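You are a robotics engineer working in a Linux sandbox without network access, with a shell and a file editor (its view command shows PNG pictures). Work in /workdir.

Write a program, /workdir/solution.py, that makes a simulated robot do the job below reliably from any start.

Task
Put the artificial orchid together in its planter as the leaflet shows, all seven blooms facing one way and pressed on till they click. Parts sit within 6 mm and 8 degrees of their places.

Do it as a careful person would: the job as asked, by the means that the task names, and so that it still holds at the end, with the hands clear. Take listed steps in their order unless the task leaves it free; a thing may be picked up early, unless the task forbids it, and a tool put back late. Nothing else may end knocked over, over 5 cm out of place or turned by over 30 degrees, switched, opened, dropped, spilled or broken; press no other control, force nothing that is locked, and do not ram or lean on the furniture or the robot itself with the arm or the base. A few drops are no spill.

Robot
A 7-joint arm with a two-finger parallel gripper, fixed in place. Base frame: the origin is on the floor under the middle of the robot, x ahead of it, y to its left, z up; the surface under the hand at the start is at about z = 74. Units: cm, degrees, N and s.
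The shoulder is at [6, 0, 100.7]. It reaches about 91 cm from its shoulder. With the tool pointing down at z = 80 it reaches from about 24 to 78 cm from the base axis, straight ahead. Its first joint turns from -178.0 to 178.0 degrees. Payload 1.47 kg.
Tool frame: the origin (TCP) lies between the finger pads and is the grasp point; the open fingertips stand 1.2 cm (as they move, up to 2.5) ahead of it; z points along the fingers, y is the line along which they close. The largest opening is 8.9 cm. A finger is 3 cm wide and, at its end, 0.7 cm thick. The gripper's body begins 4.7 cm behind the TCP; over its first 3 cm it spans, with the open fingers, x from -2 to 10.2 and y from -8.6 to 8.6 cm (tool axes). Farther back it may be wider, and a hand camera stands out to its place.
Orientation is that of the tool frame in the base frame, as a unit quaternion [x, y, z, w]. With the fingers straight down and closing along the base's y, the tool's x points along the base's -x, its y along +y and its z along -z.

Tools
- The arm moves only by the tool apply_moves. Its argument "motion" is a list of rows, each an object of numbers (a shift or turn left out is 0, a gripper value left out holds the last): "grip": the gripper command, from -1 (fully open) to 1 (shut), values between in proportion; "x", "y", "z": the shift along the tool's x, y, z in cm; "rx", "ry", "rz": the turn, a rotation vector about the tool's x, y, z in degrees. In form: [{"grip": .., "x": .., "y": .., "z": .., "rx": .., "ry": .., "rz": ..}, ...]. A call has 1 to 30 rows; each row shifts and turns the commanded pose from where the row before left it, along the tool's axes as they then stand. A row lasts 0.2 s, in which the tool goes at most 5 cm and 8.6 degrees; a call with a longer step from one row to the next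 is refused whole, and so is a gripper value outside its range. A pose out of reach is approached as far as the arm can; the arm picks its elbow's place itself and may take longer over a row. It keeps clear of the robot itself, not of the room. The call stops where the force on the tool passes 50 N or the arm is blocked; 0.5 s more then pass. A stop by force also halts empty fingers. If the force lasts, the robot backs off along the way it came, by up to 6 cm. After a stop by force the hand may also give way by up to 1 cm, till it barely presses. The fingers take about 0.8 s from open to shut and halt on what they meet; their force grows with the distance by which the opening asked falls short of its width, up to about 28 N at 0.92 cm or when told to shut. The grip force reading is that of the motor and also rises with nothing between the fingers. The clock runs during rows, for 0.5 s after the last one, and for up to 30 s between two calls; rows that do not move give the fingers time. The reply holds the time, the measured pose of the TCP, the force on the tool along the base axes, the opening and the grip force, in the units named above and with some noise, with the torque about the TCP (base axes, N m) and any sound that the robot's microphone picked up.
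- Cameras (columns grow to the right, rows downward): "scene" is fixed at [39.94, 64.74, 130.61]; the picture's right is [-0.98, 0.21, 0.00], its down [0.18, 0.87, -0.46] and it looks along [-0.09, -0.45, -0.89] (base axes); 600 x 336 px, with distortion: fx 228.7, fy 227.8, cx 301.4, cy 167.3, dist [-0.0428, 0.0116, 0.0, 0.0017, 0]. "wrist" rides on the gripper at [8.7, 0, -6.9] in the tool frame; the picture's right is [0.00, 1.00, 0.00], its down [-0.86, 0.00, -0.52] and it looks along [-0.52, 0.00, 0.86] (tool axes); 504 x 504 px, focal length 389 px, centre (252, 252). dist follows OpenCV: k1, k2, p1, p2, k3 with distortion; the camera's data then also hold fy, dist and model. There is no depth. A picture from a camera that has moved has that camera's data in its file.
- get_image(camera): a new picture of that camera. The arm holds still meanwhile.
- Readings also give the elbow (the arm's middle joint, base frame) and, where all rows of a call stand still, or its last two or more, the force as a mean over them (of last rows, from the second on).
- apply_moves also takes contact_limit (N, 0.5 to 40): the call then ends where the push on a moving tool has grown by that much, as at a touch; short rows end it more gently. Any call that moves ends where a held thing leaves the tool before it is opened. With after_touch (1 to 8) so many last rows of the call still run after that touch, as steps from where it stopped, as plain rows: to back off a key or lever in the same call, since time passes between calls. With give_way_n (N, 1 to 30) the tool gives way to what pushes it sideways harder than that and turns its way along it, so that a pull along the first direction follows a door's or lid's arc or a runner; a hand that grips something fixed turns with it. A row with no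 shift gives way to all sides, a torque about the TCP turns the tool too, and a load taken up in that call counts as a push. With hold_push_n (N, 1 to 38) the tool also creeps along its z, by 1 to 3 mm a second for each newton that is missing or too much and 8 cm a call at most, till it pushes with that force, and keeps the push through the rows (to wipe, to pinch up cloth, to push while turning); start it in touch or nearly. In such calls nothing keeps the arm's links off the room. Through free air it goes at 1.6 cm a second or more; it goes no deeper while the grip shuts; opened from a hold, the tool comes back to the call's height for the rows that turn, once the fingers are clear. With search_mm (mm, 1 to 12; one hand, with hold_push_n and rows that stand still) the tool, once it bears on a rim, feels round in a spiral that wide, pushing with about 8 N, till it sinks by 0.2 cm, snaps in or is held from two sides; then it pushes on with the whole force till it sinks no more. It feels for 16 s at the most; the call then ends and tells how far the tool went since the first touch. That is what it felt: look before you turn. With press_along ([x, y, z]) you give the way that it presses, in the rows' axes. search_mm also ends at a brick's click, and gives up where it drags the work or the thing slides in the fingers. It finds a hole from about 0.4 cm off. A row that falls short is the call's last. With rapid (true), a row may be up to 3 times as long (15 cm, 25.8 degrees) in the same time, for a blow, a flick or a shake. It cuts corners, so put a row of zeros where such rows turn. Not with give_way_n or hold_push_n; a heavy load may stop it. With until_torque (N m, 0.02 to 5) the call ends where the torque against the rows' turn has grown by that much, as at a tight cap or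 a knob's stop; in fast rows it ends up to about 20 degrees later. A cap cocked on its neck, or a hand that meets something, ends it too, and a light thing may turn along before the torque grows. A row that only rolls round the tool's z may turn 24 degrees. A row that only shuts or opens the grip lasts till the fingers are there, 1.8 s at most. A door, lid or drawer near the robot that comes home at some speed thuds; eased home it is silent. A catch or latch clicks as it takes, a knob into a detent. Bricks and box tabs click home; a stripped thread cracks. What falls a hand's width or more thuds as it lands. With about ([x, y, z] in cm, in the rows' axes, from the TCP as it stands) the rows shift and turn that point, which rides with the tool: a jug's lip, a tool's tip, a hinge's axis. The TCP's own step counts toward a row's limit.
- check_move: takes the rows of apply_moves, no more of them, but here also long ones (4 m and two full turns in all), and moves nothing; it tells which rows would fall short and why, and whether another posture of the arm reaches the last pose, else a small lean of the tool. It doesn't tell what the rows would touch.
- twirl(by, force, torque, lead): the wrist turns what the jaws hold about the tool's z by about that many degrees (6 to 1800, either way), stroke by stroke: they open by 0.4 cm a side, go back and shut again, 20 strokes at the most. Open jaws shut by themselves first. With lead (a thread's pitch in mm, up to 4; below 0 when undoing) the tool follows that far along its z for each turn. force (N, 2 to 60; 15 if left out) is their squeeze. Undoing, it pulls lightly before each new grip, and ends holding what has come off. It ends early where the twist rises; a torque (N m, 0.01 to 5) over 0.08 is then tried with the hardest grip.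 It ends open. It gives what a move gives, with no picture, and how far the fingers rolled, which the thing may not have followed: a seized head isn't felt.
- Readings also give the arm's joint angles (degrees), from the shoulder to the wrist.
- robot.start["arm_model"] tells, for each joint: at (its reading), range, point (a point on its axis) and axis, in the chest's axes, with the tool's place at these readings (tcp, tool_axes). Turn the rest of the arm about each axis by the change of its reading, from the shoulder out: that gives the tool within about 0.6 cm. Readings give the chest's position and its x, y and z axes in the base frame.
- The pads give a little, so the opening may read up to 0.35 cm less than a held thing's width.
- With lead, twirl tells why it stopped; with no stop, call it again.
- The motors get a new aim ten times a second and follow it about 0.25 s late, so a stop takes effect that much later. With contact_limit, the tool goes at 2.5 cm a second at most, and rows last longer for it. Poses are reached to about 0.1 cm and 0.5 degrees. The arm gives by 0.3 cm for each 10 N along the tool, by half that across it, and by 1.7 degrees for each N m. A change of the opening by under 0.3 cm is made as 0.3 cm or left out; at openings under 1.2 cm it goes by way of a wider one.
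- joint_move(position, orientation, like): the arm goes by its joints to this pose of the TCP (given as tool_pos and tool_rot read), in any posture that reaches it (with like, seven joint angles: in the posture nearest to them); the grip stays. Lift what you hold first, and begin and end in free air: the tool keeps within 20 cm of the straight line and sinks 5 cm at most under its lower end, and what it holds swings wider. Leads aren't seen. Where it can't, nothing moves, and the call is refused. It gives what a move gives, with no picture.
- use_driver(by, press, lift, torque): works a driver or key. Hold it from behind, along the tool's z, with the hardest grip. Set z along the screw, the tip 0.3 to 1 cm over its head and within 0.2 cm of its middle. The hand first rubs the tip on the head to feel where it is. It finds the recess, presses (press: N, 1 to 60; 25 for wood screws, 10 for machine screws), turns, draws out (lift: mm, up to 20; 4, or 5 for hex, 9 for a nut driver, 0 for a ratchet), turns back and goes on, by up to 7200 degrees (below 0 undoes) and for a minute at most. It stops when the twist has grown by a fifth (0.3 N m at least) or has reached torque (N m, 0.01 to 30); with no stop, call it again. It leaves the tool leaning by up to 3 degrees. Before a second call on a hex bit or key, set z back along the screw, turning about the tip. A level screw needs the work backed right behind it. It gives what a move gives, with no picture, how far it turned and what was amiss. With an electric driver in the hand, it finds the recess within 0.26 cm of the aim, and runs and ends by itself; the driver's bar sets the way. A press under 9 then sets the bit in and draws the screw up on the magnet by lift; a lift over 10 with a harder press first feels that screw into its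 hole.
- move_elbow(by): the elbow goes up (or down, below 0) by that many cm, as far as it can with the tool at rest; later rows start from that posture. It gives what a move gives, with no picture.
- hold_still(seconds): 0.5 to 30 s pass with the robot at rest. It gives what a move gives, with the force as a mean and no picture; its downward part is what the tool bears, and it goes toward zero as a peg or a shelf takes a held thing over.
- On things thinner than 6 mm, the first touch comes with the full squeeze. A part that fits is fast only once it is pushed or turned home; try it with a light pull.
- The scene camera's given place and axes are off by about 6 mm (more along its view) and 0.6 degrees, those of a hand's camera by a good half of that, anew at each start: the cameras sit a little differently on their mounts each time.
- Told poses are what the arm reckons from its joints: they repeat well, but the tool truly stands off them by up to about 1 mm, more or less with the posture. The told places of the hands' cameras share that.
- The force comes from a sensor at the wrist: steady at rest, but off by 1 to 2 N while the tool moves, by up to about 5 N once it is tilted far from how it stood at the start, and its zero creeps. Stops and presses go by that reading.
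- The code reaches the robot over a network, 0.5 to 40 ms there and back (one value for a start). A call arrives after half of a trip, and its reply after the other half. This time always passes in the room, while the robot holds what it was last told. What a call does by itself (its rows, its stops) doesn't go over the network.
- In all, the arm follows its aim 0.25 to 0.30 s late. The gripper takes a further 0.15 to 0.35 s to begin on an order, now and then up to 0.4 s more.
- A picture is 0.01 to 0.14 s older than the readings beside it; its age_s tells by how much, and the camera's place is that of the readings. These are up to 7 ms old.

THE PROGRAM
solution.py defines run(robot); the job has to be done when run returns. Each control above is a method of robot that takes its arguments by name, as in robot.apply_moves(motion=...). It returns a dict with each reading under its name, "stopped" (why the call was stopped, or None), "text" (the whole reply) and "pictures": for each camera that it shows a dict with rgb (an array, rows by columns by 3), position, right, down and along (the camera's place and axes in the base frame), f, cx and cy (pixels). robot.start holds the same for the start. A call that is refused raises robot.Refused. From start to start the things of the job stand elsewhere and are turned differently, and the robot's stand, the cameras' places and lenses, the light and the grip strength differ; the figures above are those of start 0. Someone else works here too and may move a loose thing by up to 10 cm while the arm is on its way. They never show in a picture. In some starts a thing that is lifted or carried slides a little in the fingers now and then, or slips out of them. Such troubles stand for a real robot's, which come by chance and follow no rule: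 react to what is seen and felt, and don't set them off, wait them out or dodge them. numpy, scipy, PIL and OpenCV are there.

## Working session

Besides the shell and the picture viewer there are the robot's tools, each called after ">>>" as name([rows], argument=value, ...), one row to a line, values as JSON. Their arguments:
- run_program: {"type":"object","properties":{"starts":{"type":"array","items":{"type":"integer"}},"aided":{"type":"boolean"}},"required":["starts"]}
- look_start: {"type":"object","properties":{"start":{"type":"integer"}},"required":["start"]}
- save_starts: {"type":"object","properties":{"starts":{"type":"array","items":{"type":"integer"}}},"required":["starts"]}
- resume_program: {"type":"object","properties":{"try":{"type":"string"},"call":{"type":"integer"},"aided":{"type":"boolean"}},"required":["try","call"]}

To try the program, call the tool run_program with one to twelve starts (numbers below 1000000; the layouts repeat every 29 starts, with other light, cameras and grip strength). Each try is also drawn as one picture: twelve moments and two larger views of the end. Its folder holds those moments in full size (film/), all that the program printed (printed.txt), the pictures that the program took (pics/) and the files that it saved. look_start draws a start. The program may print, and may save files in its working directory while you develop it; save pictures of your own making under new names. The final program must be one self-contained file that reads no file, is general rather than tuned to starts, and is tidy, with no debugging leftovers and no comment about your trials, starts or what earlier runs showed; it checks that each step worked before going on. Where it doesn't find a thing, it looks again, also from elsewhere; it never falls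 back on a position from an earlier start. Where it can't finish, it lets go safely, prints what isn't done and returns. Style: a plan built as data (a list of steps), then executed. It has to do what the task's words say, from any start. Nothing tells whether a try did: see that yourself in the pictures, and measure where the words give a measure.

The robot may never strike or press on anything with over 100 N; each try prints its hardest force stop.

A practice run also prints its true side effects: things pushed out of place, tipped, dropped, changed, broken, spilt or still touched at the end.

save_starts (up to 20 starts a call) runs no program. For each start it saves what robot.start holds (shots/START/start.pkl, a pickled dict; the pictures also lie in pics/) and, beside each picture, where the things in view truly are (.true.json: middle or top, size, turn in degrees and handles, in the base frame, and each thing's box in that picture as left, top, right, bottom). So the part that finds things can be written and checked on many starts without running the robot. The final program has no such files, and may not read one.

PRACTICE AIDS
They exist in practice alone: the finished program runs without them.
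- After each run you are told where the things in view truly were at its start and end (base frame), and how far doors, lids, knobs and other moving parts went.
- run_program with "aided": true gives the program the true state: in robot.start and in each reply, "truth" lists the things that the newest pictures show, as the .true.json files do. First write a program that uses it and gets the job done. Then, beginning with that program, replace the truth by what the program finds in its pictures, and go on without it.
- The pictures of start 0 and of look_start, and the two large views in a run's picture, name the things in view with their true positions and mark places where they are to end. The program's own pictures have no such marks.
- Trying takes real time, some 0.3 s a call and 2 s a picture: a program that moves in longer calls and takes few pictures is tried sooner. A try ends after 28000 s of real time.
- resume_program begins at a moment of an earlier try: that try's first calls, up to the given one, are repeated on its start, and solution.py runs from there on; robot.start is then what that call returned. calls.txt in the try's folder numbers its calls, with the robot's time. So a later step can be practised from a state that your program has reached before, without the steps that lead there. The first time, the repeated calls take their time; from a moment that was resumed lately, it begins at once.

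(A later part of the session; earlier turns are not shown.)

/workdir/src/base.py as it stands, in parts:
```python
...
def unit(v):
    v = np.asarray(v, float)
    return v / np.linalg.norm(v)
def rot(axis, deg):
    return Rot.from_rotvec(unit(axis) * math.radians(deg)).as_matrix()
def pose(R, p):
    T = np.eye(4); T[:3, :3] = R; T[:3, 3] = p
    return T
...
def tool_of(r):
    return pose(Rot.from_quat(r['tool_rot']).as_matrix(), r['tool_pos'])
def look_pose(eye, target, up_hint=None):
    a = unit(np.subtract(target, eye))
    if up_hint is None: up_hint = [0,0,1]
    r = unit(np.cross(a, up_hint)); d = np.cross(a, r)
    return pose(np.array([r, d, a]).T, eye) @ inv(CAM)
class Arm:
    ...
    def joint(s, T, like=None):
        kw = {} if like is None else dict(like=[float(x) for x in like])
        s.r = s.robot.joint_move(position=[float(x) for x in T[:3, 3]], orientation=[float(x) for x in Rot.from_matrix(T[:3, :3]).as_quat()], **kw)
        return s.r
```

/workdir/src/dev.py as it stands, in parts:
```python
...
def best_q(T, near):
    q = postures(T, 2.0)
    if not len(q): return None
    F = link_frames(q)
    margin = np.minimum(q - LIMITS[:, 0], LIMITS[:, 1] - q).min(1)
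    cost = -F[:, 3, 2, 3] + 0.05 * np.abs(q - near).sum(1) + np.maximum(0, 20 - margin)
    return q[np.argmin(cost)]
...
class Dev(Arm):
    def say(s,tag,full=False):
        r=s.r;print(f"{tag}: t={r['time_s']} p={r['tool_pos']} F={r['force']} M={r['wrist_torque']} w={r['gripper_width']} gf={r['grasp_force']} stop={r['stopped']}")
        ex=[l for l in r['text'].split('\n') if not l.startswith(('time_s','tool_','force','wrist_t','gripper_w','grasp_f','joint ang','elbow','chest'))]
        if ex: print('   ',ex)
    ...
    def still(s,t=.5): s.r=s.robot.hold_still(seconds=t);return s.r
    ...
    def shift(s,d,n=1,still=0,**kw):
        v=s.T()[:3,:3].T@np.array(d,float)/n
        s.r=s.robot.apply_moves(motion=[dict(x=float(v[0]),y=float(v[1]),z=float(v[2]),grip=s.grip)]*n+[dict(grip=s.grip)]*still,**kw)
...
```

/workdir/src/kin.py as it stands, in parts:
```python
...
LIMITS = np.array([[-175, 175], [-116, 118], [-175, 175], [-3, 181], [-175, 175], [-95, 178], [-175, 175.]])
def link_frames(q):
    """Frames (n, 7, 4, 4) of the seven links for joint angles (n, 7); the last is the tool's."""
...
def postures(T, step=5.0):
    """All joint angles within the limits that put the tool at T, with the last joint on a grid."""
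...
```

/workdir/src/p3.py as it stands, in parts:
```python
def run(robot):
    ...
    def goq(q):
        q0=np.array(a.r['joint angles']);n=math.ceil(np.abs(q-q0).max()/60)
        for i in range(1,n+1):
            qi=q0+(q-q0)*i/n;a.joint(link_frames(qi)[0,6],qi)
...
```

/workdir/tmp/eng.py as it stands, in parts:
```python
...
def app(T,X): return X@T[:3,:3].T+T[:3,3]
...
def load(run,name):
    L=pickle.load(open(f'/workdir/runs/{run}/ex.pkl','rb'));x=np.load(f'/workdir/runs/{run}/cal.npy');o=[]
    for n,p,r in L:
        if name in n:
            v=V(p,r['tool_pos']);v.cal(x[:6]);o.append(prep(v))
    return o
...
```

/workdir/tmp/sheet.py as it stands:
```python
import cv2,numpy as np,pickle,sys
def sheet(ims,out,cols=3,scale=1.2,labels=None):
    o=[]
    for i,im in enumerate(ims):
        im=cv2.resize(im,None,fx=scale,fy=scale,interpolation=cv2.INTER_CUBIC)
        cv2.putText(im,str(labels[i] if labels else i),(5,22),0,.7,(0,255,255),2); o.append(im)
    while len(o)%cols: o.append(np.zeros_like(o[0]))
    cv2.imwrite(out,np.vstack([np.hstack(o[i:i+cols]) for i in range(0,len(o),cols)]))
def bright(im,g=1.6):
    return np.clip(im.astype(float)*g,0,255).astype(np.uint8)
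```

View /workdir/tmp/a.png

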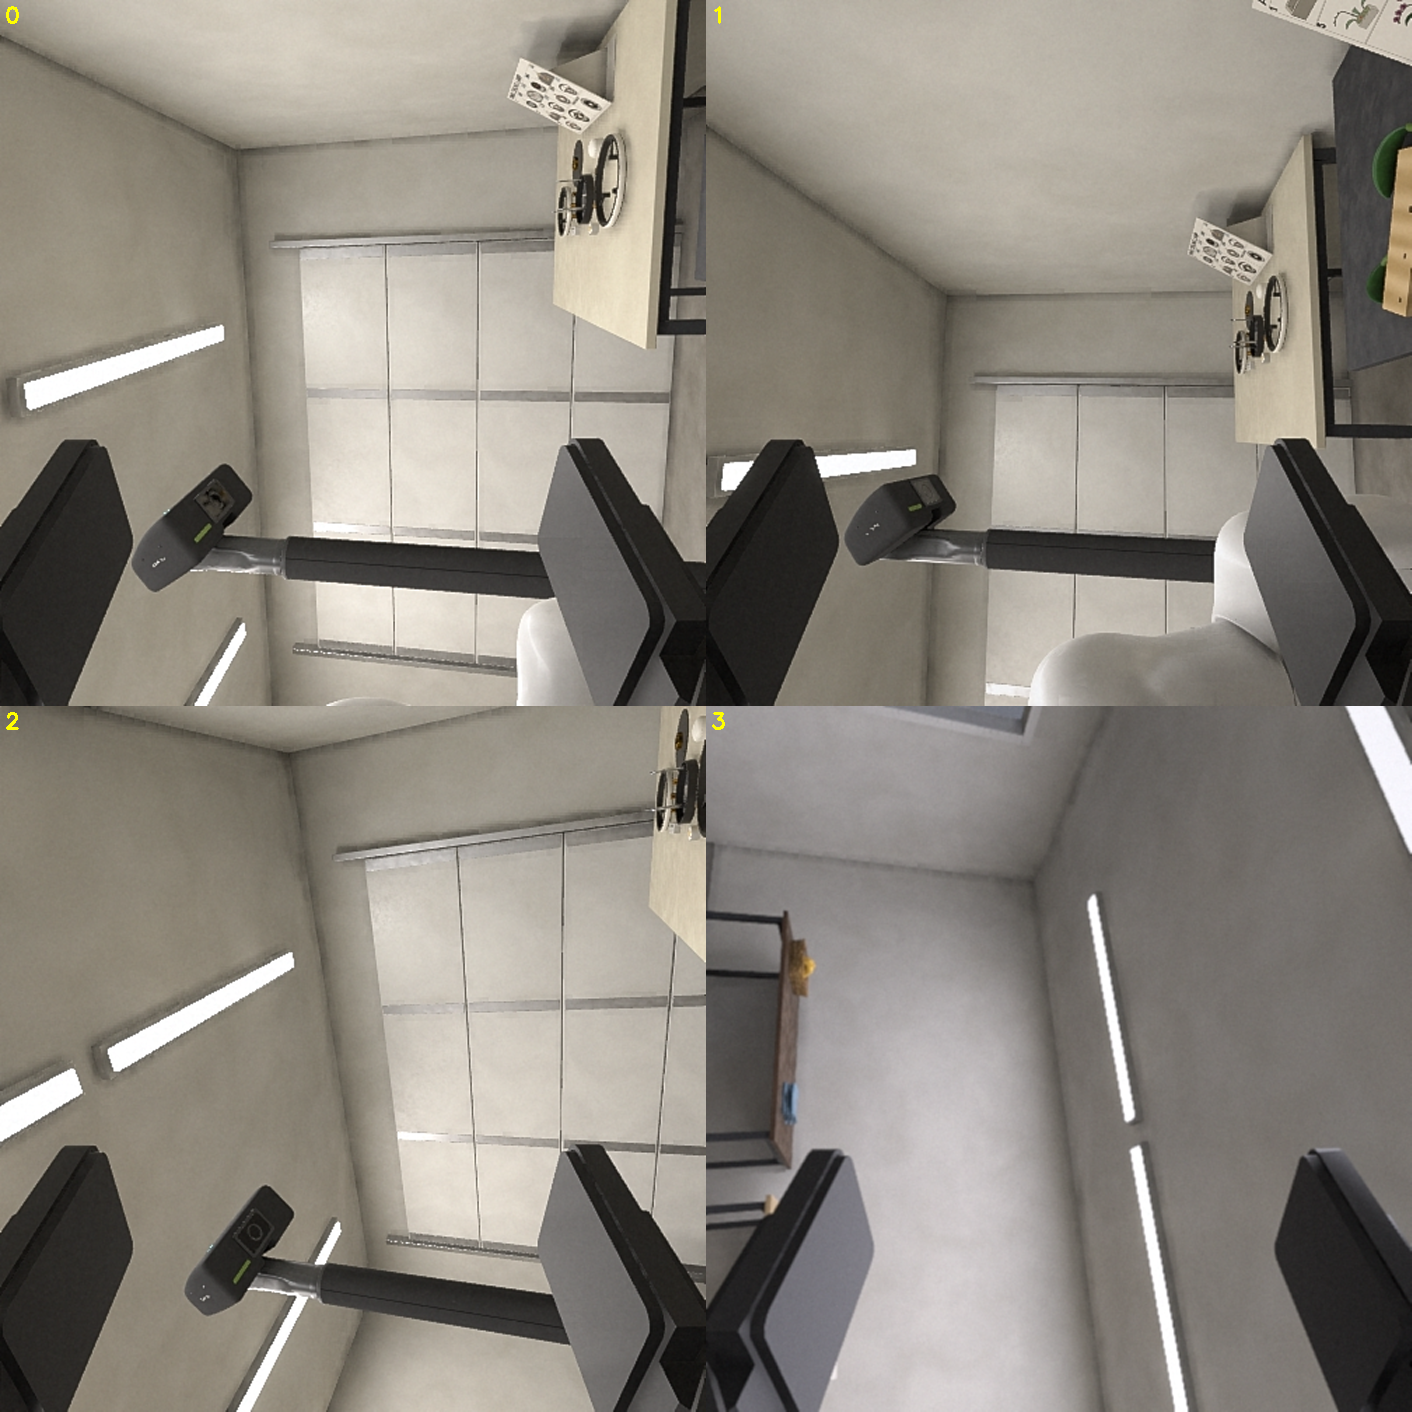

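```bash
cd /workdir; cat > tmp/t.py <<'E'
for f in ('base','kin','dev'): exec(open(f'/workdir/src/{f}.py').read())
L=pickle.load(open('runs/013_start13/ex.pkl','rb'));print([n for n,p,r in L])
d=pickle.load(open('shots/13/start.pkl','rb'));print(d['joint angles'],d['tool_pos']);print([j['range'] for j in d['arm_model']['joints']] if 'joints' in d['arm_model'] else d['arm_model'])
T=tool_of(d);T=T@pose(np.eye(3),[0,0,0]);T[2,3]+=10
near=postures(T,1);near=near[np.abs(near-d['joint angles']).sum(1).argmin()];print(near)
sg=-1
for k,(eye,tgt) in enumerate((([60,0,120],[10,35*sg,132]),([55,-25*sg,120],[10,35*sg,132]),([65,20*sg,112],[15,40*sg,132]))):
    best=None
    for ro in range(0,360,30):
        T=look_pose(eye,tgt,rot(np.subtract(tgt,eye),ro)@[0,0,1]);q=best_q(T,near)
        if q is not None and (best is None or np.abs(q-near).sum()<np.abs(best-near).sum()) and min(link_frames(near+(q-near)*s)[0,3:,2,3].min() for s in np.linspace(0,1,20))>105: best=q
    print(np.round(best));n=math.ceil(np.abs(best-near).max()/60)
    for s in np.linspace(0,1,2*n+1): print('   ',np.round(near+(best-near)*s),np.round(link_frames(near+(best-near)*s)[0,6,:3,3]))
E
python tmp/t.py
```

```text
['[15, np.float64(-40.0), 132]']
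[-85.3, -47.4, 51.7, 110.3, 36.1, 101.2, 143.3] [43.32, -0.61, 111.0]
{'at': [-85.33, -47.36, 51.73, 110.26, 36.06, 101.17, 143.3], 'range': [[-175.0, 175.0], [-116.0, 118.0], [-175.0, 175.0], [-3.0, 181.0], [-175.0, 175.0], [-95.0, 178.0], [-175.0, 175.0]], 'point': [[6.0, 0.0, 0.0], [6.0, 0.0, 0.0], [4.25, 21.48, 19.85], [8.53, 19.62, 22.24], [37.24, 3.92, 34.99], [37.24, 3.92, 34.99], [43.33, -0.61, 25.28]], 'axis': [[0.0, 0.0, 1.0], [0.9967, 0.0813, 0.0], [-0.0598, 0.7332, 0.6774], [0.574, 0.5804, -0.5776], [0.7868, -0.5863, 0.1929], [0.5975, 0.8019, -0.0001], [-0.0008, 0.0005, -1.0]], 'slides': [False, False, False, False, False, False, False], 'tcp': [43.31, -0.6, 10.3], 'tool_axes': [[-1.0, -0.0002, 0.0008], [-0.0002, 1.0, 0.0005], [-0.0008, 0.0005, -1.0]]}
[-97.32369792 -42.45587374  51.09688478  87.55382905  36.1510111
 117.06628761 143.5       ]
[-117.  -39.  127.   95.  -69.  122.   38.]
    [-97. -42.  51.  88.  36. 117. 144.] [ 43.  -1. 121.]
    [-102.  -42.   70.   89.   10.  118.  117.] [ 40.  -5. 115.]
    [-107.  -41.   89.   91.  -17.  120.   90.] [ 39.  -8. 115.]
    [-112.  -40.  108.   93.  -43.  121.   64.] [ 42.  -8. 118.]
    [-117.  -39.  127.   95.  -69.  122.   38.] [ 49.  -3. 120.]
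[-104.  -43.  140.   81.  -71.  134.   34.]
    [-97. -42.  51.  88.  36. 117. 144.] [ 43.  -1. 121.]
    [-99. -43.  73.  86.   9. 121. 116.] [ 40.  -0. 115.]
    [-101.  -43.   96.   84.  -17.  126.   88.] [ 40.   2. 115.]
    [-102.  -43.  118.   83.  -44.  130.   61.] [ 43.   8. 118.]
    [-104.  -43.  140.   81.  -71.  134.   34.] [ 46.  19. 120.]
[-153.  -46.  142.   77.  -70.  117.    7.]
    [-97. -42.  51.  88.  36. 117. 144.] [ 43.  -1. 121.]
    [-107.  -43.   66.   86.   19.  117.  121.] [ 42.  -5. 117.]
    [-116.  -44.   81.   84.    1.  117.   98.] [ 42. -10. 115.]
    [-125.  -44.   97.   82.  -17.  117.   76.] [ 42. -14. 115.]
    [-134.  -45.  112.   81.  -34.  117.   53.] [ 45. -17. 115.]
    [-143.  -45.  127.   79.  -52.  117.   30.] [ 49. -19. 116.]
    [-153.  -46.  142.   77.  -70.  117.    8.] [ 55. -20. 116.]
```

```bash
cd /workdir; cat src/ex3.py | head -50; python - <<'E'
import pickle
L=pickle.load(open('runs/006_start0/ex3.pkl','rb'));print(len(L),[type(x) for x in L[0]]); 
for x in L[0]:
    if isinstance(x,dict): print(x.keys())
E
```

```text
import pickle, time
def best_q(T, near):
    q = postures(T, 2.0)
    if not len(q): return None
    F = link_frames(q)
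    margin = np.minimum(q - LIMITS[:, 0], LIMITS[:, 1] - q).min(1)
    cost = -F[:, 3, 2, 3] + 0.05 * np.abs(q - near).sum(1) + np.maximum(0, 20 - margin)
    return q[np.argmin(cost)]
def run(robot):
    a = Arm(robot)
    log=[]
    cam = robot.start['pictures']['scene']
    def at(T, grips=(-1,)):
        q = best_q(T, np.array(a.r['joint angles']))
        r = a.joint(T, q)
        print(np.round(q,1), r['joint angles'], np.round(T[:3,3],2), r['tool_pos'], r['time_s'], r['stopped'])
        for g in grips:
            a.r = r = robot.apply_moves(motion=[dict(grip=g)])
            print(g, r['gripper_width'], r['grasp_force'], r['time_s'], r['tool_pos'])
            p = robot.get_image(camera='scene')['pictures']['scene']
            w = robot.get_image(camera='wrist')['pictures']['wrist']
            log.append((p,w,tool_of(r),r['gripper_width'],r['joint angles']))
    z = unit(np.cross(cam['along'],[0,0,1])); z = unit([0.75,0.66,0]); 
    n = -cam['along']; z = unit(z - n*(z@n))
    c = cam['position'] + 25*cam['along'] + 6*z
    at(pose(np.array([-n, np.cross(z,-n), z]).T, c), (-1,0,0.7))
    at(pose(np.array([np.cross(n,z), n, z]).T, c), (0.7,-1))
    at(pose(np.array([n, np.cross(z,n), z]).T, c), (-1,0.7))
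    c = cam['position'] + 30*cam['along'] + 15*z
    at(pose(np.array([np.cross(-n,z), -n, z]).T, c), (0.7,))
    pickle.dump(log,open('ex3.pkl','wb'))
8 [<class 'dict'>, <class 'dict'>, <class 'numpy.ndarray'>, <class 'float'>, <class 'list'>]
dict_keys(['position', 'right', 'down', 'along', 'f', 'cx', 'cy', 'fy', 'dist', 'model', 'age_s', 'rgb'])
dict_keys(['position', 'right', 'down', 'along', 'f', 'cx', 'cy', 'age_s', 'rgb'])
```

```bash
cd /workdir; cat > src/p4.py <<'E'
def run(robot):
    a=Dev(robot);rng=np.random.default_rng(1);log=[];pics=[]
    a.shift([0,0,10],4)
    def ok(Q):
        F=link_frames(Q);P=np.concatenate([F[:,3:,:3,3],F[:,6:,:3,3]-10*F[:,6:,:3,2],F[:,6:,:3,3]-22*F[:,6:,:3,2],F[:,6:,:3,3]-8*F[:,6:,:3,2]+9*F[:,6:,:3,0]],1)
        return P[...,2].min()>110 and np.hypot(P[...,0]+10,P[...,1]-17).min()>18 and np.hypot(P[:,1:,0]-6,P[:,1:,1]).min()>22 and P[...,0].max()<75 and P[:,1:,0].min()>10 and (Q>LIMITS[:,0]+4).all() and (Q<LIMITS[:,1]-4).all() and Q[:,5].max()<160
    for k in range(90):
        q0=np.array(a.r['joint angles'])
        for j in range(3000):
            q=q0+rng.uniform(-45,45,7)
            if ok(q0+np.linspace(.2,1,6)[:,None]*(q-q0)): break
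        else: print('stuck');break
        try:
            a.joint(link_frames(q)[0,6],q);res=np.array(a.r['joint angles'])
        except robot.Refused as e: res=str(e)
        log.append((q0,q,res))
        if isinstance(res,str) or np.abs(res-q).max()>12: print(k,np.round(q0),np.round(q),res)
        if k%9==8:
            a.still();pics.append((robot.get_image(camera='scene')['pictures']['scene'],a.r['joint angles']))
    pickle.dump((log,pics),open('j.pkl','wb'))
E
cat src/base.py src/kin.py src/dev.py src/p4.py > solution.py
```

```text
(no output)
```

>>> run_program(starts=[13], aided=true)

```text
start 13: the program ran to its end; ended at 170 s after 111 calls; force stops 0; side effects: none; picture: runs/014_start13/film.png
truly, at the start (base frame, cm): stone planter middle [57.7, 3.1, 77.5], turned -70.0 degrees; moss block middle [36.1, 9.5, 76.0], turned 124.0 degrees; long leaf middle [65.7, 39.6, 75.3], turned -97.0 degrees; long leaf middle [52.2, 28.6, 78.7], turned 90.0 degrees; short leaf middle [37.0, -13.1, 78.2], turned 176.0 degrees; short leaf middle [38.5, 40.0, 75.2], turned -120.0 degrees; short flower spike middle [54.6, -31.4, 82.7], turned -95.0 degrees; tall flower spike middle [60.2, -31.6, 86.7], turned -95.0 degrees; orchid bloom middle [40.3, -18.5, 78.5], turned -76.0 degrees; orchid bloom middle [41.9, -25.1, 78.5], turned -76.0 degrees; orchid bloom middle [43.6, -31.7, 78.5], turned -76.0 degrees; orchid bloom middle [45.3, -38.3, 78.5], turned -76.0 degrees; orchid bloom middle [34.5, -23.5, 78.5], turned -76.0 degrees; orchid bloom middle [36.2, -30.1, 78.5], turned -76.0 degrees; orchid bloom middle [37.8, -36.7, 78.5], turned -76.0 degrees; leaf block middle [48.5, 24.5, 75.5], turned -90.0 degrees
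truly, at the end (base frame, cm): stone planter middle [57.7, 3.1, 77.5], turned -70.0 degrees; moss block middle [36.1, 9.5, 76.0], turned 124.0 degrees; long leaf middle [65.7, 39.6, 75.3], turned -97.0 degrees; long leaf middle [52.2, 28.6, 78.7], turned 90.0 degrees; short leaf middle [36.9, -13.1, 78.2], turned 176.0 degrees; short leaf middle [38.5, 40.0, 75.2], turned -120.0 degrees; short flower spike middle [54.6, -31.4, 82.7], turned -95.0 degrees; tall flower spike middle [60.2, -31.6, 86.7], turned -95.0 degrees; orchid bloom middle [40.3, -18.5, 78.5], turned -76.0 degrees; orchid bloom middle [41.9, -25.1, 78.5], turned -76.0 degrees; orchid bloom middle [43.6, -31.7, 78.5], turned -76.0 degrees; orchid bloom middle [45.3, -38.3, 78.5], turned -76.0 degrees; orchid bloom middle [34.5, -23.5, 78.5], turned -76.0 degrees; orchid bloom middle [36.2, -30.1, 78.5], turned -76.0 degrees; orchid bloom middle [37.8, -36.7, 78.5], turned -76.0 degrees
2 [-82.  20.  62.  26.  75. 112. 120.] [-50.  52.  96.  24.  55.  68. 133.] it found no way there; nothing moved
5 [-74.  40.  62.  19.  37. 100. 106.] [-85.  60.  75.  13.  70. 112. 134.] it found no way there; nothing moved
7 [-78.  47.  90.  39.  27.  96.  94.] [-53.  73. 113.  47.  65. 113.  94.] it found no way there; nothing moved
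11 [-63.  48.  58.  66.  43.  89. 157.] [-91.  64.  64.  35.  83.  58. 158.] [-83.6  56.7  28.5  36.1 114.5  68.  158.9]
12 [-84.  57.  28.  36. 114.  68. 159.] [-44.  14.  -6.  24.  78.  77. 137.] [-51.6  14.4  12.4  22.8  66.8  74.7 138.2]
15 [-24.  23. -57.  52.  35.   3.  78.] [ 14.  38. -40.  21.  -8. -36. 119.] [ 11.2  36.2 -16.8  24.1 -19.6 -35.9 109.2]
22 [-30.  -6.  12.  66. -84. -66. 151.] [-40.  38.   4.  48. -55. -69. 130.] it found no way there; nothing moved
39 [124. -14. -87. 103. 104. -70.  44.] [ 86.  25. -46. 101.  64. -39.  66.] [ 105.5    4.5  -70.9  105.9 -120.1   32.9 -127.9]
44 [ 116.  -19. -114.   37. -107.  115. -112.] [ 135.  -20.  -98.   76. -131.  106. -133.] it found no way there; nothing moved
46 [  75.   -8. -101.   82.  -99.  106.  -76.] [ 74.  33. -78.  78. -93.  90. -33.] it found no way there; nothing moved
47 [  75.   -8. -101.   82.  -99.  106.  -76.] [  65.   26.  -87.  119. -112.   99.  -88.] it found no way there; nothing moved
57 [146. -14. -73.  73.  -2. 109. -11.] [149. -57. -33.  41.   3. 125.  15.] [ -1.3  22.9 -31.   37.9 143.2 164.1  -1.2]
72 [-69.   6.   4.  95.  98. 103.  30.] [-40.  35.  -7.  79. 137.  87.  56.] it found no way there; nothing moved
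75 [-73.  20. -16.  22. 101.  90.  73.] [-80.  45.  29.  23.  63. 112.  86.] [-74.5  45.8   5.9  19.3  82.3 116.5  86.6]
77 [-46.  31. -24.  39. 106. 133.  58.] [-62.  36.  18.  54.  96. 156.  30.] it found no way there; nothing moved
79 [ -9.  27. -49.  15.  91. 142.  45.] [ 34.  14. -34.  24.  53. 150.   4.] [ 43.4  13.1 -47.5  27.5  54.8 149.4   1.5]
```

```bash
cd /workdir; cat > tmp/t.py <<'E'
for f in ('base','kin','dev'): exec(open(f'/workdir/src/{f}.py').read())
log,pics=pickle.load(open('runs/014_start13/j.pkl','rb'))
np.set_printoptions(linewidth=200,suppress=True)
rows=[]
for k,(q0,q,res) in enumerate(log):
    F=link_frames(q0+np.linspace(0,1,21)[:,None]*(q-q0));P=F[:,6,:3,3]
    sink=min(P[0,2],P[-1,2])-P[:,2].min();dev=np.linalg.norm(P-(P[0]+np.linspace(0,1,21)[:,None]*(P[-1]-P[0])),axis=1).max()
    Fq=F[-1];J=np.array([np.r_[np.cross(Fq[i,:3,2],Fq[6,:3,3]-Fq[i,:3,3])/100,Fq[i,:3,2]] for i in range(7)]).T
    sv=np.linalg.svd(J)[1][-1]
    e='REF' if isinstance(res,str) else np.round(np.abs(res-q).max(),1)
    rows.append((999 if e=='REF' else e,k,e,np.round(q0).astype(int),np.round(q).astype(int),round(sink,1),round(dev,1),round(sv,3),np.round(P[0]),np.round(P[-1]),np.round(Fq[6,:3,2],1)))
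for r in sorted(rows,key=lambda r:-r[0])[:60]: print(*r[1:])
E
python tmp/t.py
```

```text
2 REF [-82  20  62  26  75 112 120] [-50  52  96  24  55  68 133] 0.0 4.6 0.005 [ 34.  -3. 160.] [ 57. -18. 161.] [0.2 0.7 0.7]
5 REF [-74  40  62  19  37 100 106] [-85  60  75  13  70 112 134] 0.0 2.5 0.019 [ 49. -29. 147.] [ 29. -41. 148.] [0.4 0.8 0.5]
7 REF [-78  47  90  39  27  96  94] [-53  73 113  47  65 113  94] 0.0 6.1 0.062 [ 53. -20. 143.] [ 43. -18. 146.] [-0.7  0.4  0.6]
22 REF [-30  -6  12  66 -84 -66 151] [-40  38   4  48 -55 -69 130] 0.0 3.9 0.046 [ 43.  16. 157.] [ 63. -19. 146.] [0.7 0.4 0.6]
44 REF [ 116  -19 -114   37 -107  115 -112] [ 135  -20  -98   76 -131  106 -133] 0.0 5.9 0.064 [ 26. -41. 152.] [ 58.  -9. 151.] [ 0.2 -0.9  0.3]
46 REF [  75   -8 -101   82  -99  106  -76] [ 74  33 -78  78 -93  90 -33] 0.0 6.8 0.096 [ 27. -46. 141.] [ 56.  -1. 148.] [-0.  -0.8  0.6]
47 REF [  75   -8 -101   82  -99  106  -76] [  65   26  -87  119 -112   99  -88] 0.0 4.8 0.092 [ 27. -46. 141.] [ 46. -27. 133.] [-0.2 -0.6  0.8]
72 REF [-69   6   4  95  98 103  30] [-40  35  -7  79 137  87  56] 0.0 3.1 0.129 [ 48. -32. 134.] [ 68. -38. 126.] [0.8 0.3 0.6]
77 REF [-46  31 -24  39 106 133  58] [-62  36  18  54  96 156  30] 0.0 1.1 0.073 [ 48. -19. 140.] [ 38. -19. 134.] [-0.3  0.9  0.1]
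39 193.9 [124 -14 -87 103 104 -70  44] [ 86  25 -46 101  64 -39  66] 0.0 11.5 0.094 [ 56.   0. 117.] [ 63.  34. 123.] [1.  0.1 0. ]
57 150.8 [146 -14 -73  73  -2 109 -11] [149 -57 -33  41   3 125  15] 0.0 8.2 0.04 [ 24.  37. 125.] [ 28.   8. 147.] [-0.8  0.6 -0.3]
11 35.7 [-63  48  58  66  43  89 157] [-91  64  64  35  83  58 158] 0.0 11.3 0.034 [ 66.  -9. 117.] [ 40. -69. 136.] [ 0.7 -0.1  0.7]
75 23.3 [-73  20 -16  22 101  90  73] [-80  45  29  23  63 112  86] 0.0 3.2 0.006 [ 38. -32. 164.] [ 44. -39. 136.] [ 0.7  0.6 -0.2]
15 22.9 [-24  23 -57  52  35   3  78] [ 14  38 -40  21  -8 -36 119] 0.0 13.7 0.004 [ 35. -55. 163.] [ 57.  16. 168.] [0.4 0.3 0.8]
12 18.3 [-84  57  28  36 114  68 159] [-44  14  -6  24  78  77 137] 0.0 9.6 0.007 [ 40. -69. 135.] [ 49. -14. 167.] [0.9 0.4 0. ]
79 13.0 [ -9  27 -49  15  91 142  45] [ 34  14 -34  24  53 150   4] 0.0 2.2 0.005 [ 46.   6. 137.] [ 30.  21. 137.] [-0.3  0.3 -0.9]
4 11.5 [-44  48  94  40  54 137  93] [-73  39  50  18  47 102 105] 0.0 8.3 0.007 [ 34.   3. 144.] [ 49. -29. 147.] [ 0.7  0.6 -0.2]
0 10.4 [-90 -37  52  88  31 113 149] [-120    5   53   54   42  138  159] 0.0 4.1 0.053 [ 43.  -1. 121.] [ 29. -22. 135.] [ 0.3  0.5 -0.8]
17 9.3 [ 17  39 -20  22 -11   4 106] [-20  19 -14  49 -32 -16 135] 0.0 4.2 0.025 [ 72.  16. 161.] [ 62. -22. 166.] [ 0.8 -0.3  0.6]
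78 9.3 [-46  31 -24  39 106 133  58] [ -6  27 -58  16  98 143  45] 0.0 2.1 0.005 [ 48. -19. 140.] [ 46.   6. 137.] [ 0.   0.6 -0.8]
42 9.1 [ 159  -22 -120   87 -133   76 -120] [ 163   -8 -155   53  -91  105  -91] 0.0 7.4 0.066 [ 73.  13. 137.] [ 45. -24. 152.] [-0.1 -1.  -0.2]
36 8.9 [119 -66 -38  52  36 -32 105] [ 86 -68 -51  56  46 -19  99] 0.0 1.8 0.047 [ 62. -43. 149.] [ 40. -66. 145.] [ 0.6 -0.6  0.5]
62 8.9 [-29  32 -66  67 100  62 102] [-12  26 -90  23 110  37  58] 0.0 6.7 0.006 [ 43. -63. 133.] [ 46. -27. 176.] [ 0.8 -0.3  0.5]
58 7.9 [ -1  23 -31  38 143 164  -1] [-40  44 -71  39 154 132  26] 0.0 7.6 0.032 [ 28.   8. 147.] [ 49. -28. 142.] [ 0.6  0.8 -0.1]
21 6.8 [-39  22  20  62 -78 -31 109] [-23  -5   6  66 -85 -65 151] 0.0 3.8 0.071 [ 71. -10. 147.] [ 43.  16. 157.] [0.6 0.8 0.3]
65 6.5 [ -7  15 -16  94 162  17 101] [ 36   0 -44 110 132  60 108] 0.0 3.9 0.147 [ 73. -26. 115.] [ 69.   5. 130.] [0.8 0.6 0.4]
1 6.4 [-112    4   43   54   43  139  157] [-84  21  69  26  71 111 120] 0.0 6.9 0.009 [ 29. -22. 135.] [ 34.  -3. 160.] [ 0.3  0.9 -0.2]
40 5.6 [ 106    4  -71  106 -120   33 -128] [ 148  -40  -77   86 -155   54 -142] 0.0 7.7 0.109 [ 63.  34. 123.] [ 62.  34. 147.] [0.9 0.2 0.5]
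50 5.4 [ 95  10 -66  56 -83 140   3] [  77  -11  -80   54 -110  119   38] 0.0 3.5 0.022 [ 32.  -2. 147.] [ 21. -36. 155.] [-0.6 -0.8 -0.2]
27 5.3 [-56  34   2  64 -83 -79 141] [ -44   40   35   37 -118  -89  109] 0.0 3.7 0.022 [ 57. -30. 128.] [ 55.  -2. 133.] [ 0.4  0.9 -0.1]
19 5.1 [ -2 -16  21  81 -55  -5  99] [-25 -16  23  79 -51 -31 124] 0.0 0.6 0.065 [ 45.  27. 165.] [ 43.  20. 169.] [0.7 0.4 0.6]
76 5.1 [-74  46   6  19  82 116  87] [-44  31 -29  40 109 134  58] 0.0 3.0 0.041 [ 44. -39. 136.] [ 48. -19. 140.] [ 0.3  0.9 -0.2]
61 4.9 [-34  38 -27  65 137 108  76] [-27  34 -71  67 104  64 103] 3.1 8.3 0.088 [ 63. -33. 136.] [ 43. -63. 133.] [ 0.9 -0.5 -0.2]
55 4.8 [ 84  10 -78  67 -71  83   6] [ 106  -17 -115   34  -32  109  -21] 0.0 5.2 0.015 [ 55.  -9. 149.] [ 43. -31. 140.] [ 0.3 -0.4 -0.9]
16 4.7 [ 11  36 -17  24 -20 -36 109] [ 16  41 -17  17 -13   6 105] 0.0 1.6 0.011 [ 57.  17. 168.] [ 72.  16. 161.] [0.9 0.1 0.4]
41 4.6 [ 146  -34  -80   86 -152   52 -138] [ 162  -20 -125   87 -132   75 -119] 0.0 5.1 0.116 [ 62.  34. 147.] [ 73.  13. 137.] [ 0.8 -0.5  0.4]
52 4.3 [118 -41 -89  46 -78 133  30] [ 86 -18 -82  50 -85 148 -10] 0.0 3.4 0.031 [ 46. -33. 122.] [ 21. -32. 138.] [-0.6 -0.4 -0.7]
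8 4.1 [-78  47  90  39  27  96  94] [-35  58 107  41  10  87 134] 0.0 3.1 0.037 [ 53. -20. 143.] [ 59.  15. 143.] [-0.2  1.   0. ]
71 4.0 [-31  13   8  54  89  86  36] [-73   6   8  95  98 103  30] 0.0 4.5 0.162 [ 60.   2. 153.] [ 48. -32. 134.] [0.8 0.6 0.2]
23 3.7 [-30  -6  12  66 -84 -66 151] [ -49   35   54   80 -104  -47  125] 0.0 5.7 0.071 [ 43.  16. 157.] [ 67.  11. 127.] [0.6 0.8 0. ]
59 3.2 [-40  41 -65  40 146 132  23] [  1  32 -36  32 135  98  57] 0.0 5.6 0.022 [ 49. -28. 142.] [ 57.  14. 157.] [-0.   1.   0.3]
28 3.1 [ -41   40   30   35 -115  -90  109] [  -9   15    0   73 -146  -67   92] 0.0 5.1 0.098 [ 55.  -2. 133.] [ 58.   6. 116.] [ 0.5  0.4 -0.7]
48 3.1 [  75   -8 -101   82  -99  106  -76] [  79  -20  -78   48 -110  100  -35] 0.0 3.3 0.032 [ 27. -46. 141.] [ 24. -45. 157.] [-0.3 -0.9 -0.2]
49 3.0 [  78  -18  -81   48 -107   99  -35] [ 96  11 -69  55 -81 140   3] 0.0 4.9 0.043 [ 24. -45. 157.] [ 32.  -2. 147.] [-0.2 -0.9 -0.4]
54 2.9 [ 123   -2  -87   46 -110  106    7] [ 86  11 -81  67 -70  82   5] 0.0 3.9 0.038 [ 37. -11. 165.] [ 55.  -9. 149.] [ 0.3 -0.9 -0.1]
53 2.8 [ 85 -16 -85  50 -81 146 -10] [ 125   -3  -87   46 -113  106    6] 0.0 6.0 0.005 [ 21. -32. 138.] [ 37. -11. 165.] [ 0.2 -1.   0. ]
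88 2.8 [ 19 -42 -66 118 144 116 -76] [  61  -22  -61  106  146   71 -109] 0.0 7.8 0.107 [ 14. -34. 152.] [ 57.  -4. 152.] [0.4 0.3 0.9]
56 2.7 [ 105  -18 -110   34  -35  109  -21] [145 -12 -74  72   1 109 -13] 0.0 18.2 0.036 [ 43. -31. 140.] [ 24.  37. 125.] [-0.2  0.1 -1. ]
6 2.6 [-74  40  62  19  37 100 106] [-78  48  92  39  25  96  95] 0.0 1.8 0.034 [ 49. -29. 147.] [ 53. -20. 143.] [ 0.4  0.9 -0.1]
10 2.4 [-38  13 104  84  -4 109 126] [-64  49  60  66  41  88 158] 0.0 10.4 0.093 [ 27.  34. 117.] [ 66.  -9. 117.] [ 0.2  1.  -0.1]
60 2.4 [  2  33 -39  31 138  99  57] [-33  39 -29  65 139 109  77] 0.0 5.7 0.094 [ 57.  14. 157.] [ 63. -33. 136.] [0.6 0.6 0.5]
3 2.3 [-82  20  62  26  75 112 120] [-44  49  97  41  52 136  94] 0.0 1.3 0.042 [ 34.  -3. 160.] [ 34.   3. 144.] [-0.8  0.5 -0.1]
63 2.3 [-17  25 -81  20 104  35  59] [-48  33 -42  57 135  16 101] 0.0 7.8 0.062 [ 46. -28. 176.] [ 27. -74. 138.] [ 0.4 -0.9  0.2]
64 2.2 [-49  32 -40  56 135  15  99] [ -5  15 -18  94 160  17 103] 0.0 9.4 0.112 [ 27. -74. 138.] [ 73. -27. 115.] [ 1.  -0.3 -0.1]
20 1.9 [-20 -16  20  80 -49 -29 120] [-40  21  21  62 -79 -31 109] 0.0 4.3 0.033 [ 43.  20. 169.] [ 71. -10. 147.] [0.9 0.2 0.3]
35 1.9 [111 -54  -5  51   9 -67  64] [118 -66 -39  53  36 -31 107] 0.0 3.0 0.05 [ 31. -51. 156.] [ 63. -43. 149.] [ 0.8 -0.4  0.5]
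37 1.9 [ 87 -68 -48  54  52 -19  90] [104 -35 -58  73  75 -57  57] 0.0 6.3 0.069 [ 40. -65. 146.] [ 59. -19. 147.] [ 0.9 -0.4  0. ]
9 1.8 [-36  57 103  41  14  87 132] [-36  13 103  84  -5 109 127] 0.0 9.9 0.045 [ 59.  14. 142.] [ 27.  34. 117.] [-0.2 -0.1 -1. ]
18 1.8 [-22  18  -8  51 -26 -16 126] [  0 -15  19  81 -55  -4  98] 0.0 5.9 0.052 [ 62. -22. 166.] [ 45.  27. 165.] [0.8 0.4 0.4]
51 1.8 [  79  -10  -86   53 -106  118   38] [118 -41 -91  46 -77 132  29] 0.0 6.1 0.047 [ 21. -36. 155.] [ 46. -33. 122.] [-0.3 -0.3 -0.9]
```

```bash
cd /workdir; cat > src/p4.py <<'E'
def run(robot):
    a=Dev(robot);rng=np.random.default_rng(2);log=[];pics=[];cart=[]
    a.shift([0,0,10],4)
    def ok(Q):
        F=link_frames(Q);P=np.concatenate([F[:,3:,:3,3],F[:,6:,:3,3]-10*F[:,6:,:3,2],F[:,6:,:3,3]-22*F[:,6:,:3,2],F[:,6:,:3,3]-8*F[:,6:,:3,2]+9*F[:,6:,:3,0]],1)
        return F[:,6,2,2].max()<.05 and P[...,2].min()>108 and P[-1,3,2]<128 and np.hypot(P[...,0]+10,P[...,1]-17).min()>18 and np.hypot(P[:,1:,0]-6,P[:,1:,1]).min()>20 and P[...,0].max()<80 and P[:,1:,0].min()>10 and (Q>LIMITS[:,0]+4).all() and (Q<LIMITS[:,1]-4).all() and Q[:,5].max()<160
    def tryq(q):
        try:
            a.joint(link_frames(q)[0,6],q);return np.array(a.r['joint angles'])
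        except robot.Refused as e: return str(e)
    for k in range(150):
        q0=np.array(a.r['joint angles'])
        for j in range(3000):
            q=q0+rng.uniform(-35,35,7)
            if ok(q0+np.linspace(.5,1,4)[:,None]*(q-q0)): break
        else: print('stuck');break
        res=tryq(q);log.append((q0,q,res))
        if isinstance(res,str) or np.abs(res-q).max()>12: print(k,np.round(q0),np.round(q),res)
        if isinstance(res,str):
            for f in (1,.5,.25):
                res=tryq(q0+(q-q0)*f);print('   retry',f,res)
                if not isinstance(res,str): break
        if k%6==5:
            d=unit(rng.normal(size=3))*8;d[2]=abs(d[2]);qa=a.r['joint angles'];a.shift(d,4,1);qb=a.r['joint angles'];a.shift([0,0,0],5);qc=a.r['joint angles'];a.shift(-d,4,1)
            cart.append((qa,d,qb,qc,a.r['joint angles']))
    pickle.dump((log,cart),open('j.pkl','wb'))
E
cat src/base.py src/kin.py src/dev.py src/p4.py > solution.py
cat > tmp/t.py <<'E'
exec(open('/workdir/tmp/eng.py').read())
log,pics=pickle.load(open('runs/014_start13/j.pkl','rb'))
SP=[(1,(0,0,7),5.5),(1,(0,-8,7.5),4.5),(1,(0,-15,6),5),(1,(0,-15,0),5),(2,(0,0,-8),5),(2,(3,0,-2),5.5),(3,(0,0,0),5.5),(3,(0,0,6),5),(3,(6,-5,6),4.5),(3,(7.75,-12,3),4.5),(4,(0,0,-17),4.2),(4,(0,0,-11),4.2),(4,(0,5,-6),4),(4,(0,5,0),4.3),(5,(0,0,0),4.3),(5,(7.6,0,0),4.3),(6,(0,0,-20),4.2),(6,(0,0,-16),4.2)]
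ims=[]
for p,q in pics:
    F=link_frames(q)[0];im=cv2.resize(p['rgb'][:,:,::-1],None,fx=1.5,fy=1.5)
    R=np.array([p['right'],p['down'],p['along']]);K=np.array([[p['f'],0,p['cx']],[0,p['fy'],p['cy']],[0,0,1]])
    for l,c,r in SP:
        Y=R@(app(F[l],np.array(c))-p['position'])
        if Y[2]<8: continue
        uv=cv2.projectPoints(Y[None],np.zeros(3),np.zeros(3),K,np.array(p['dist'],float))[0][0,0]*1.5
        if abs(uv).max()<3000: cv2.circle(im,(int(uv[0]),int(uv[1])),int(1.5*r*p['f']/Y[2]),[0,(255,0,0),(0,255,0),(0,0,255),(255,0,255),(0,200,255),(255,255,0)][l],1)
    ims.append(im)
sheet(ims[:8],'tmp/a.png',2,1)
E
python tmp/t.py
```

```text
(no output)
```

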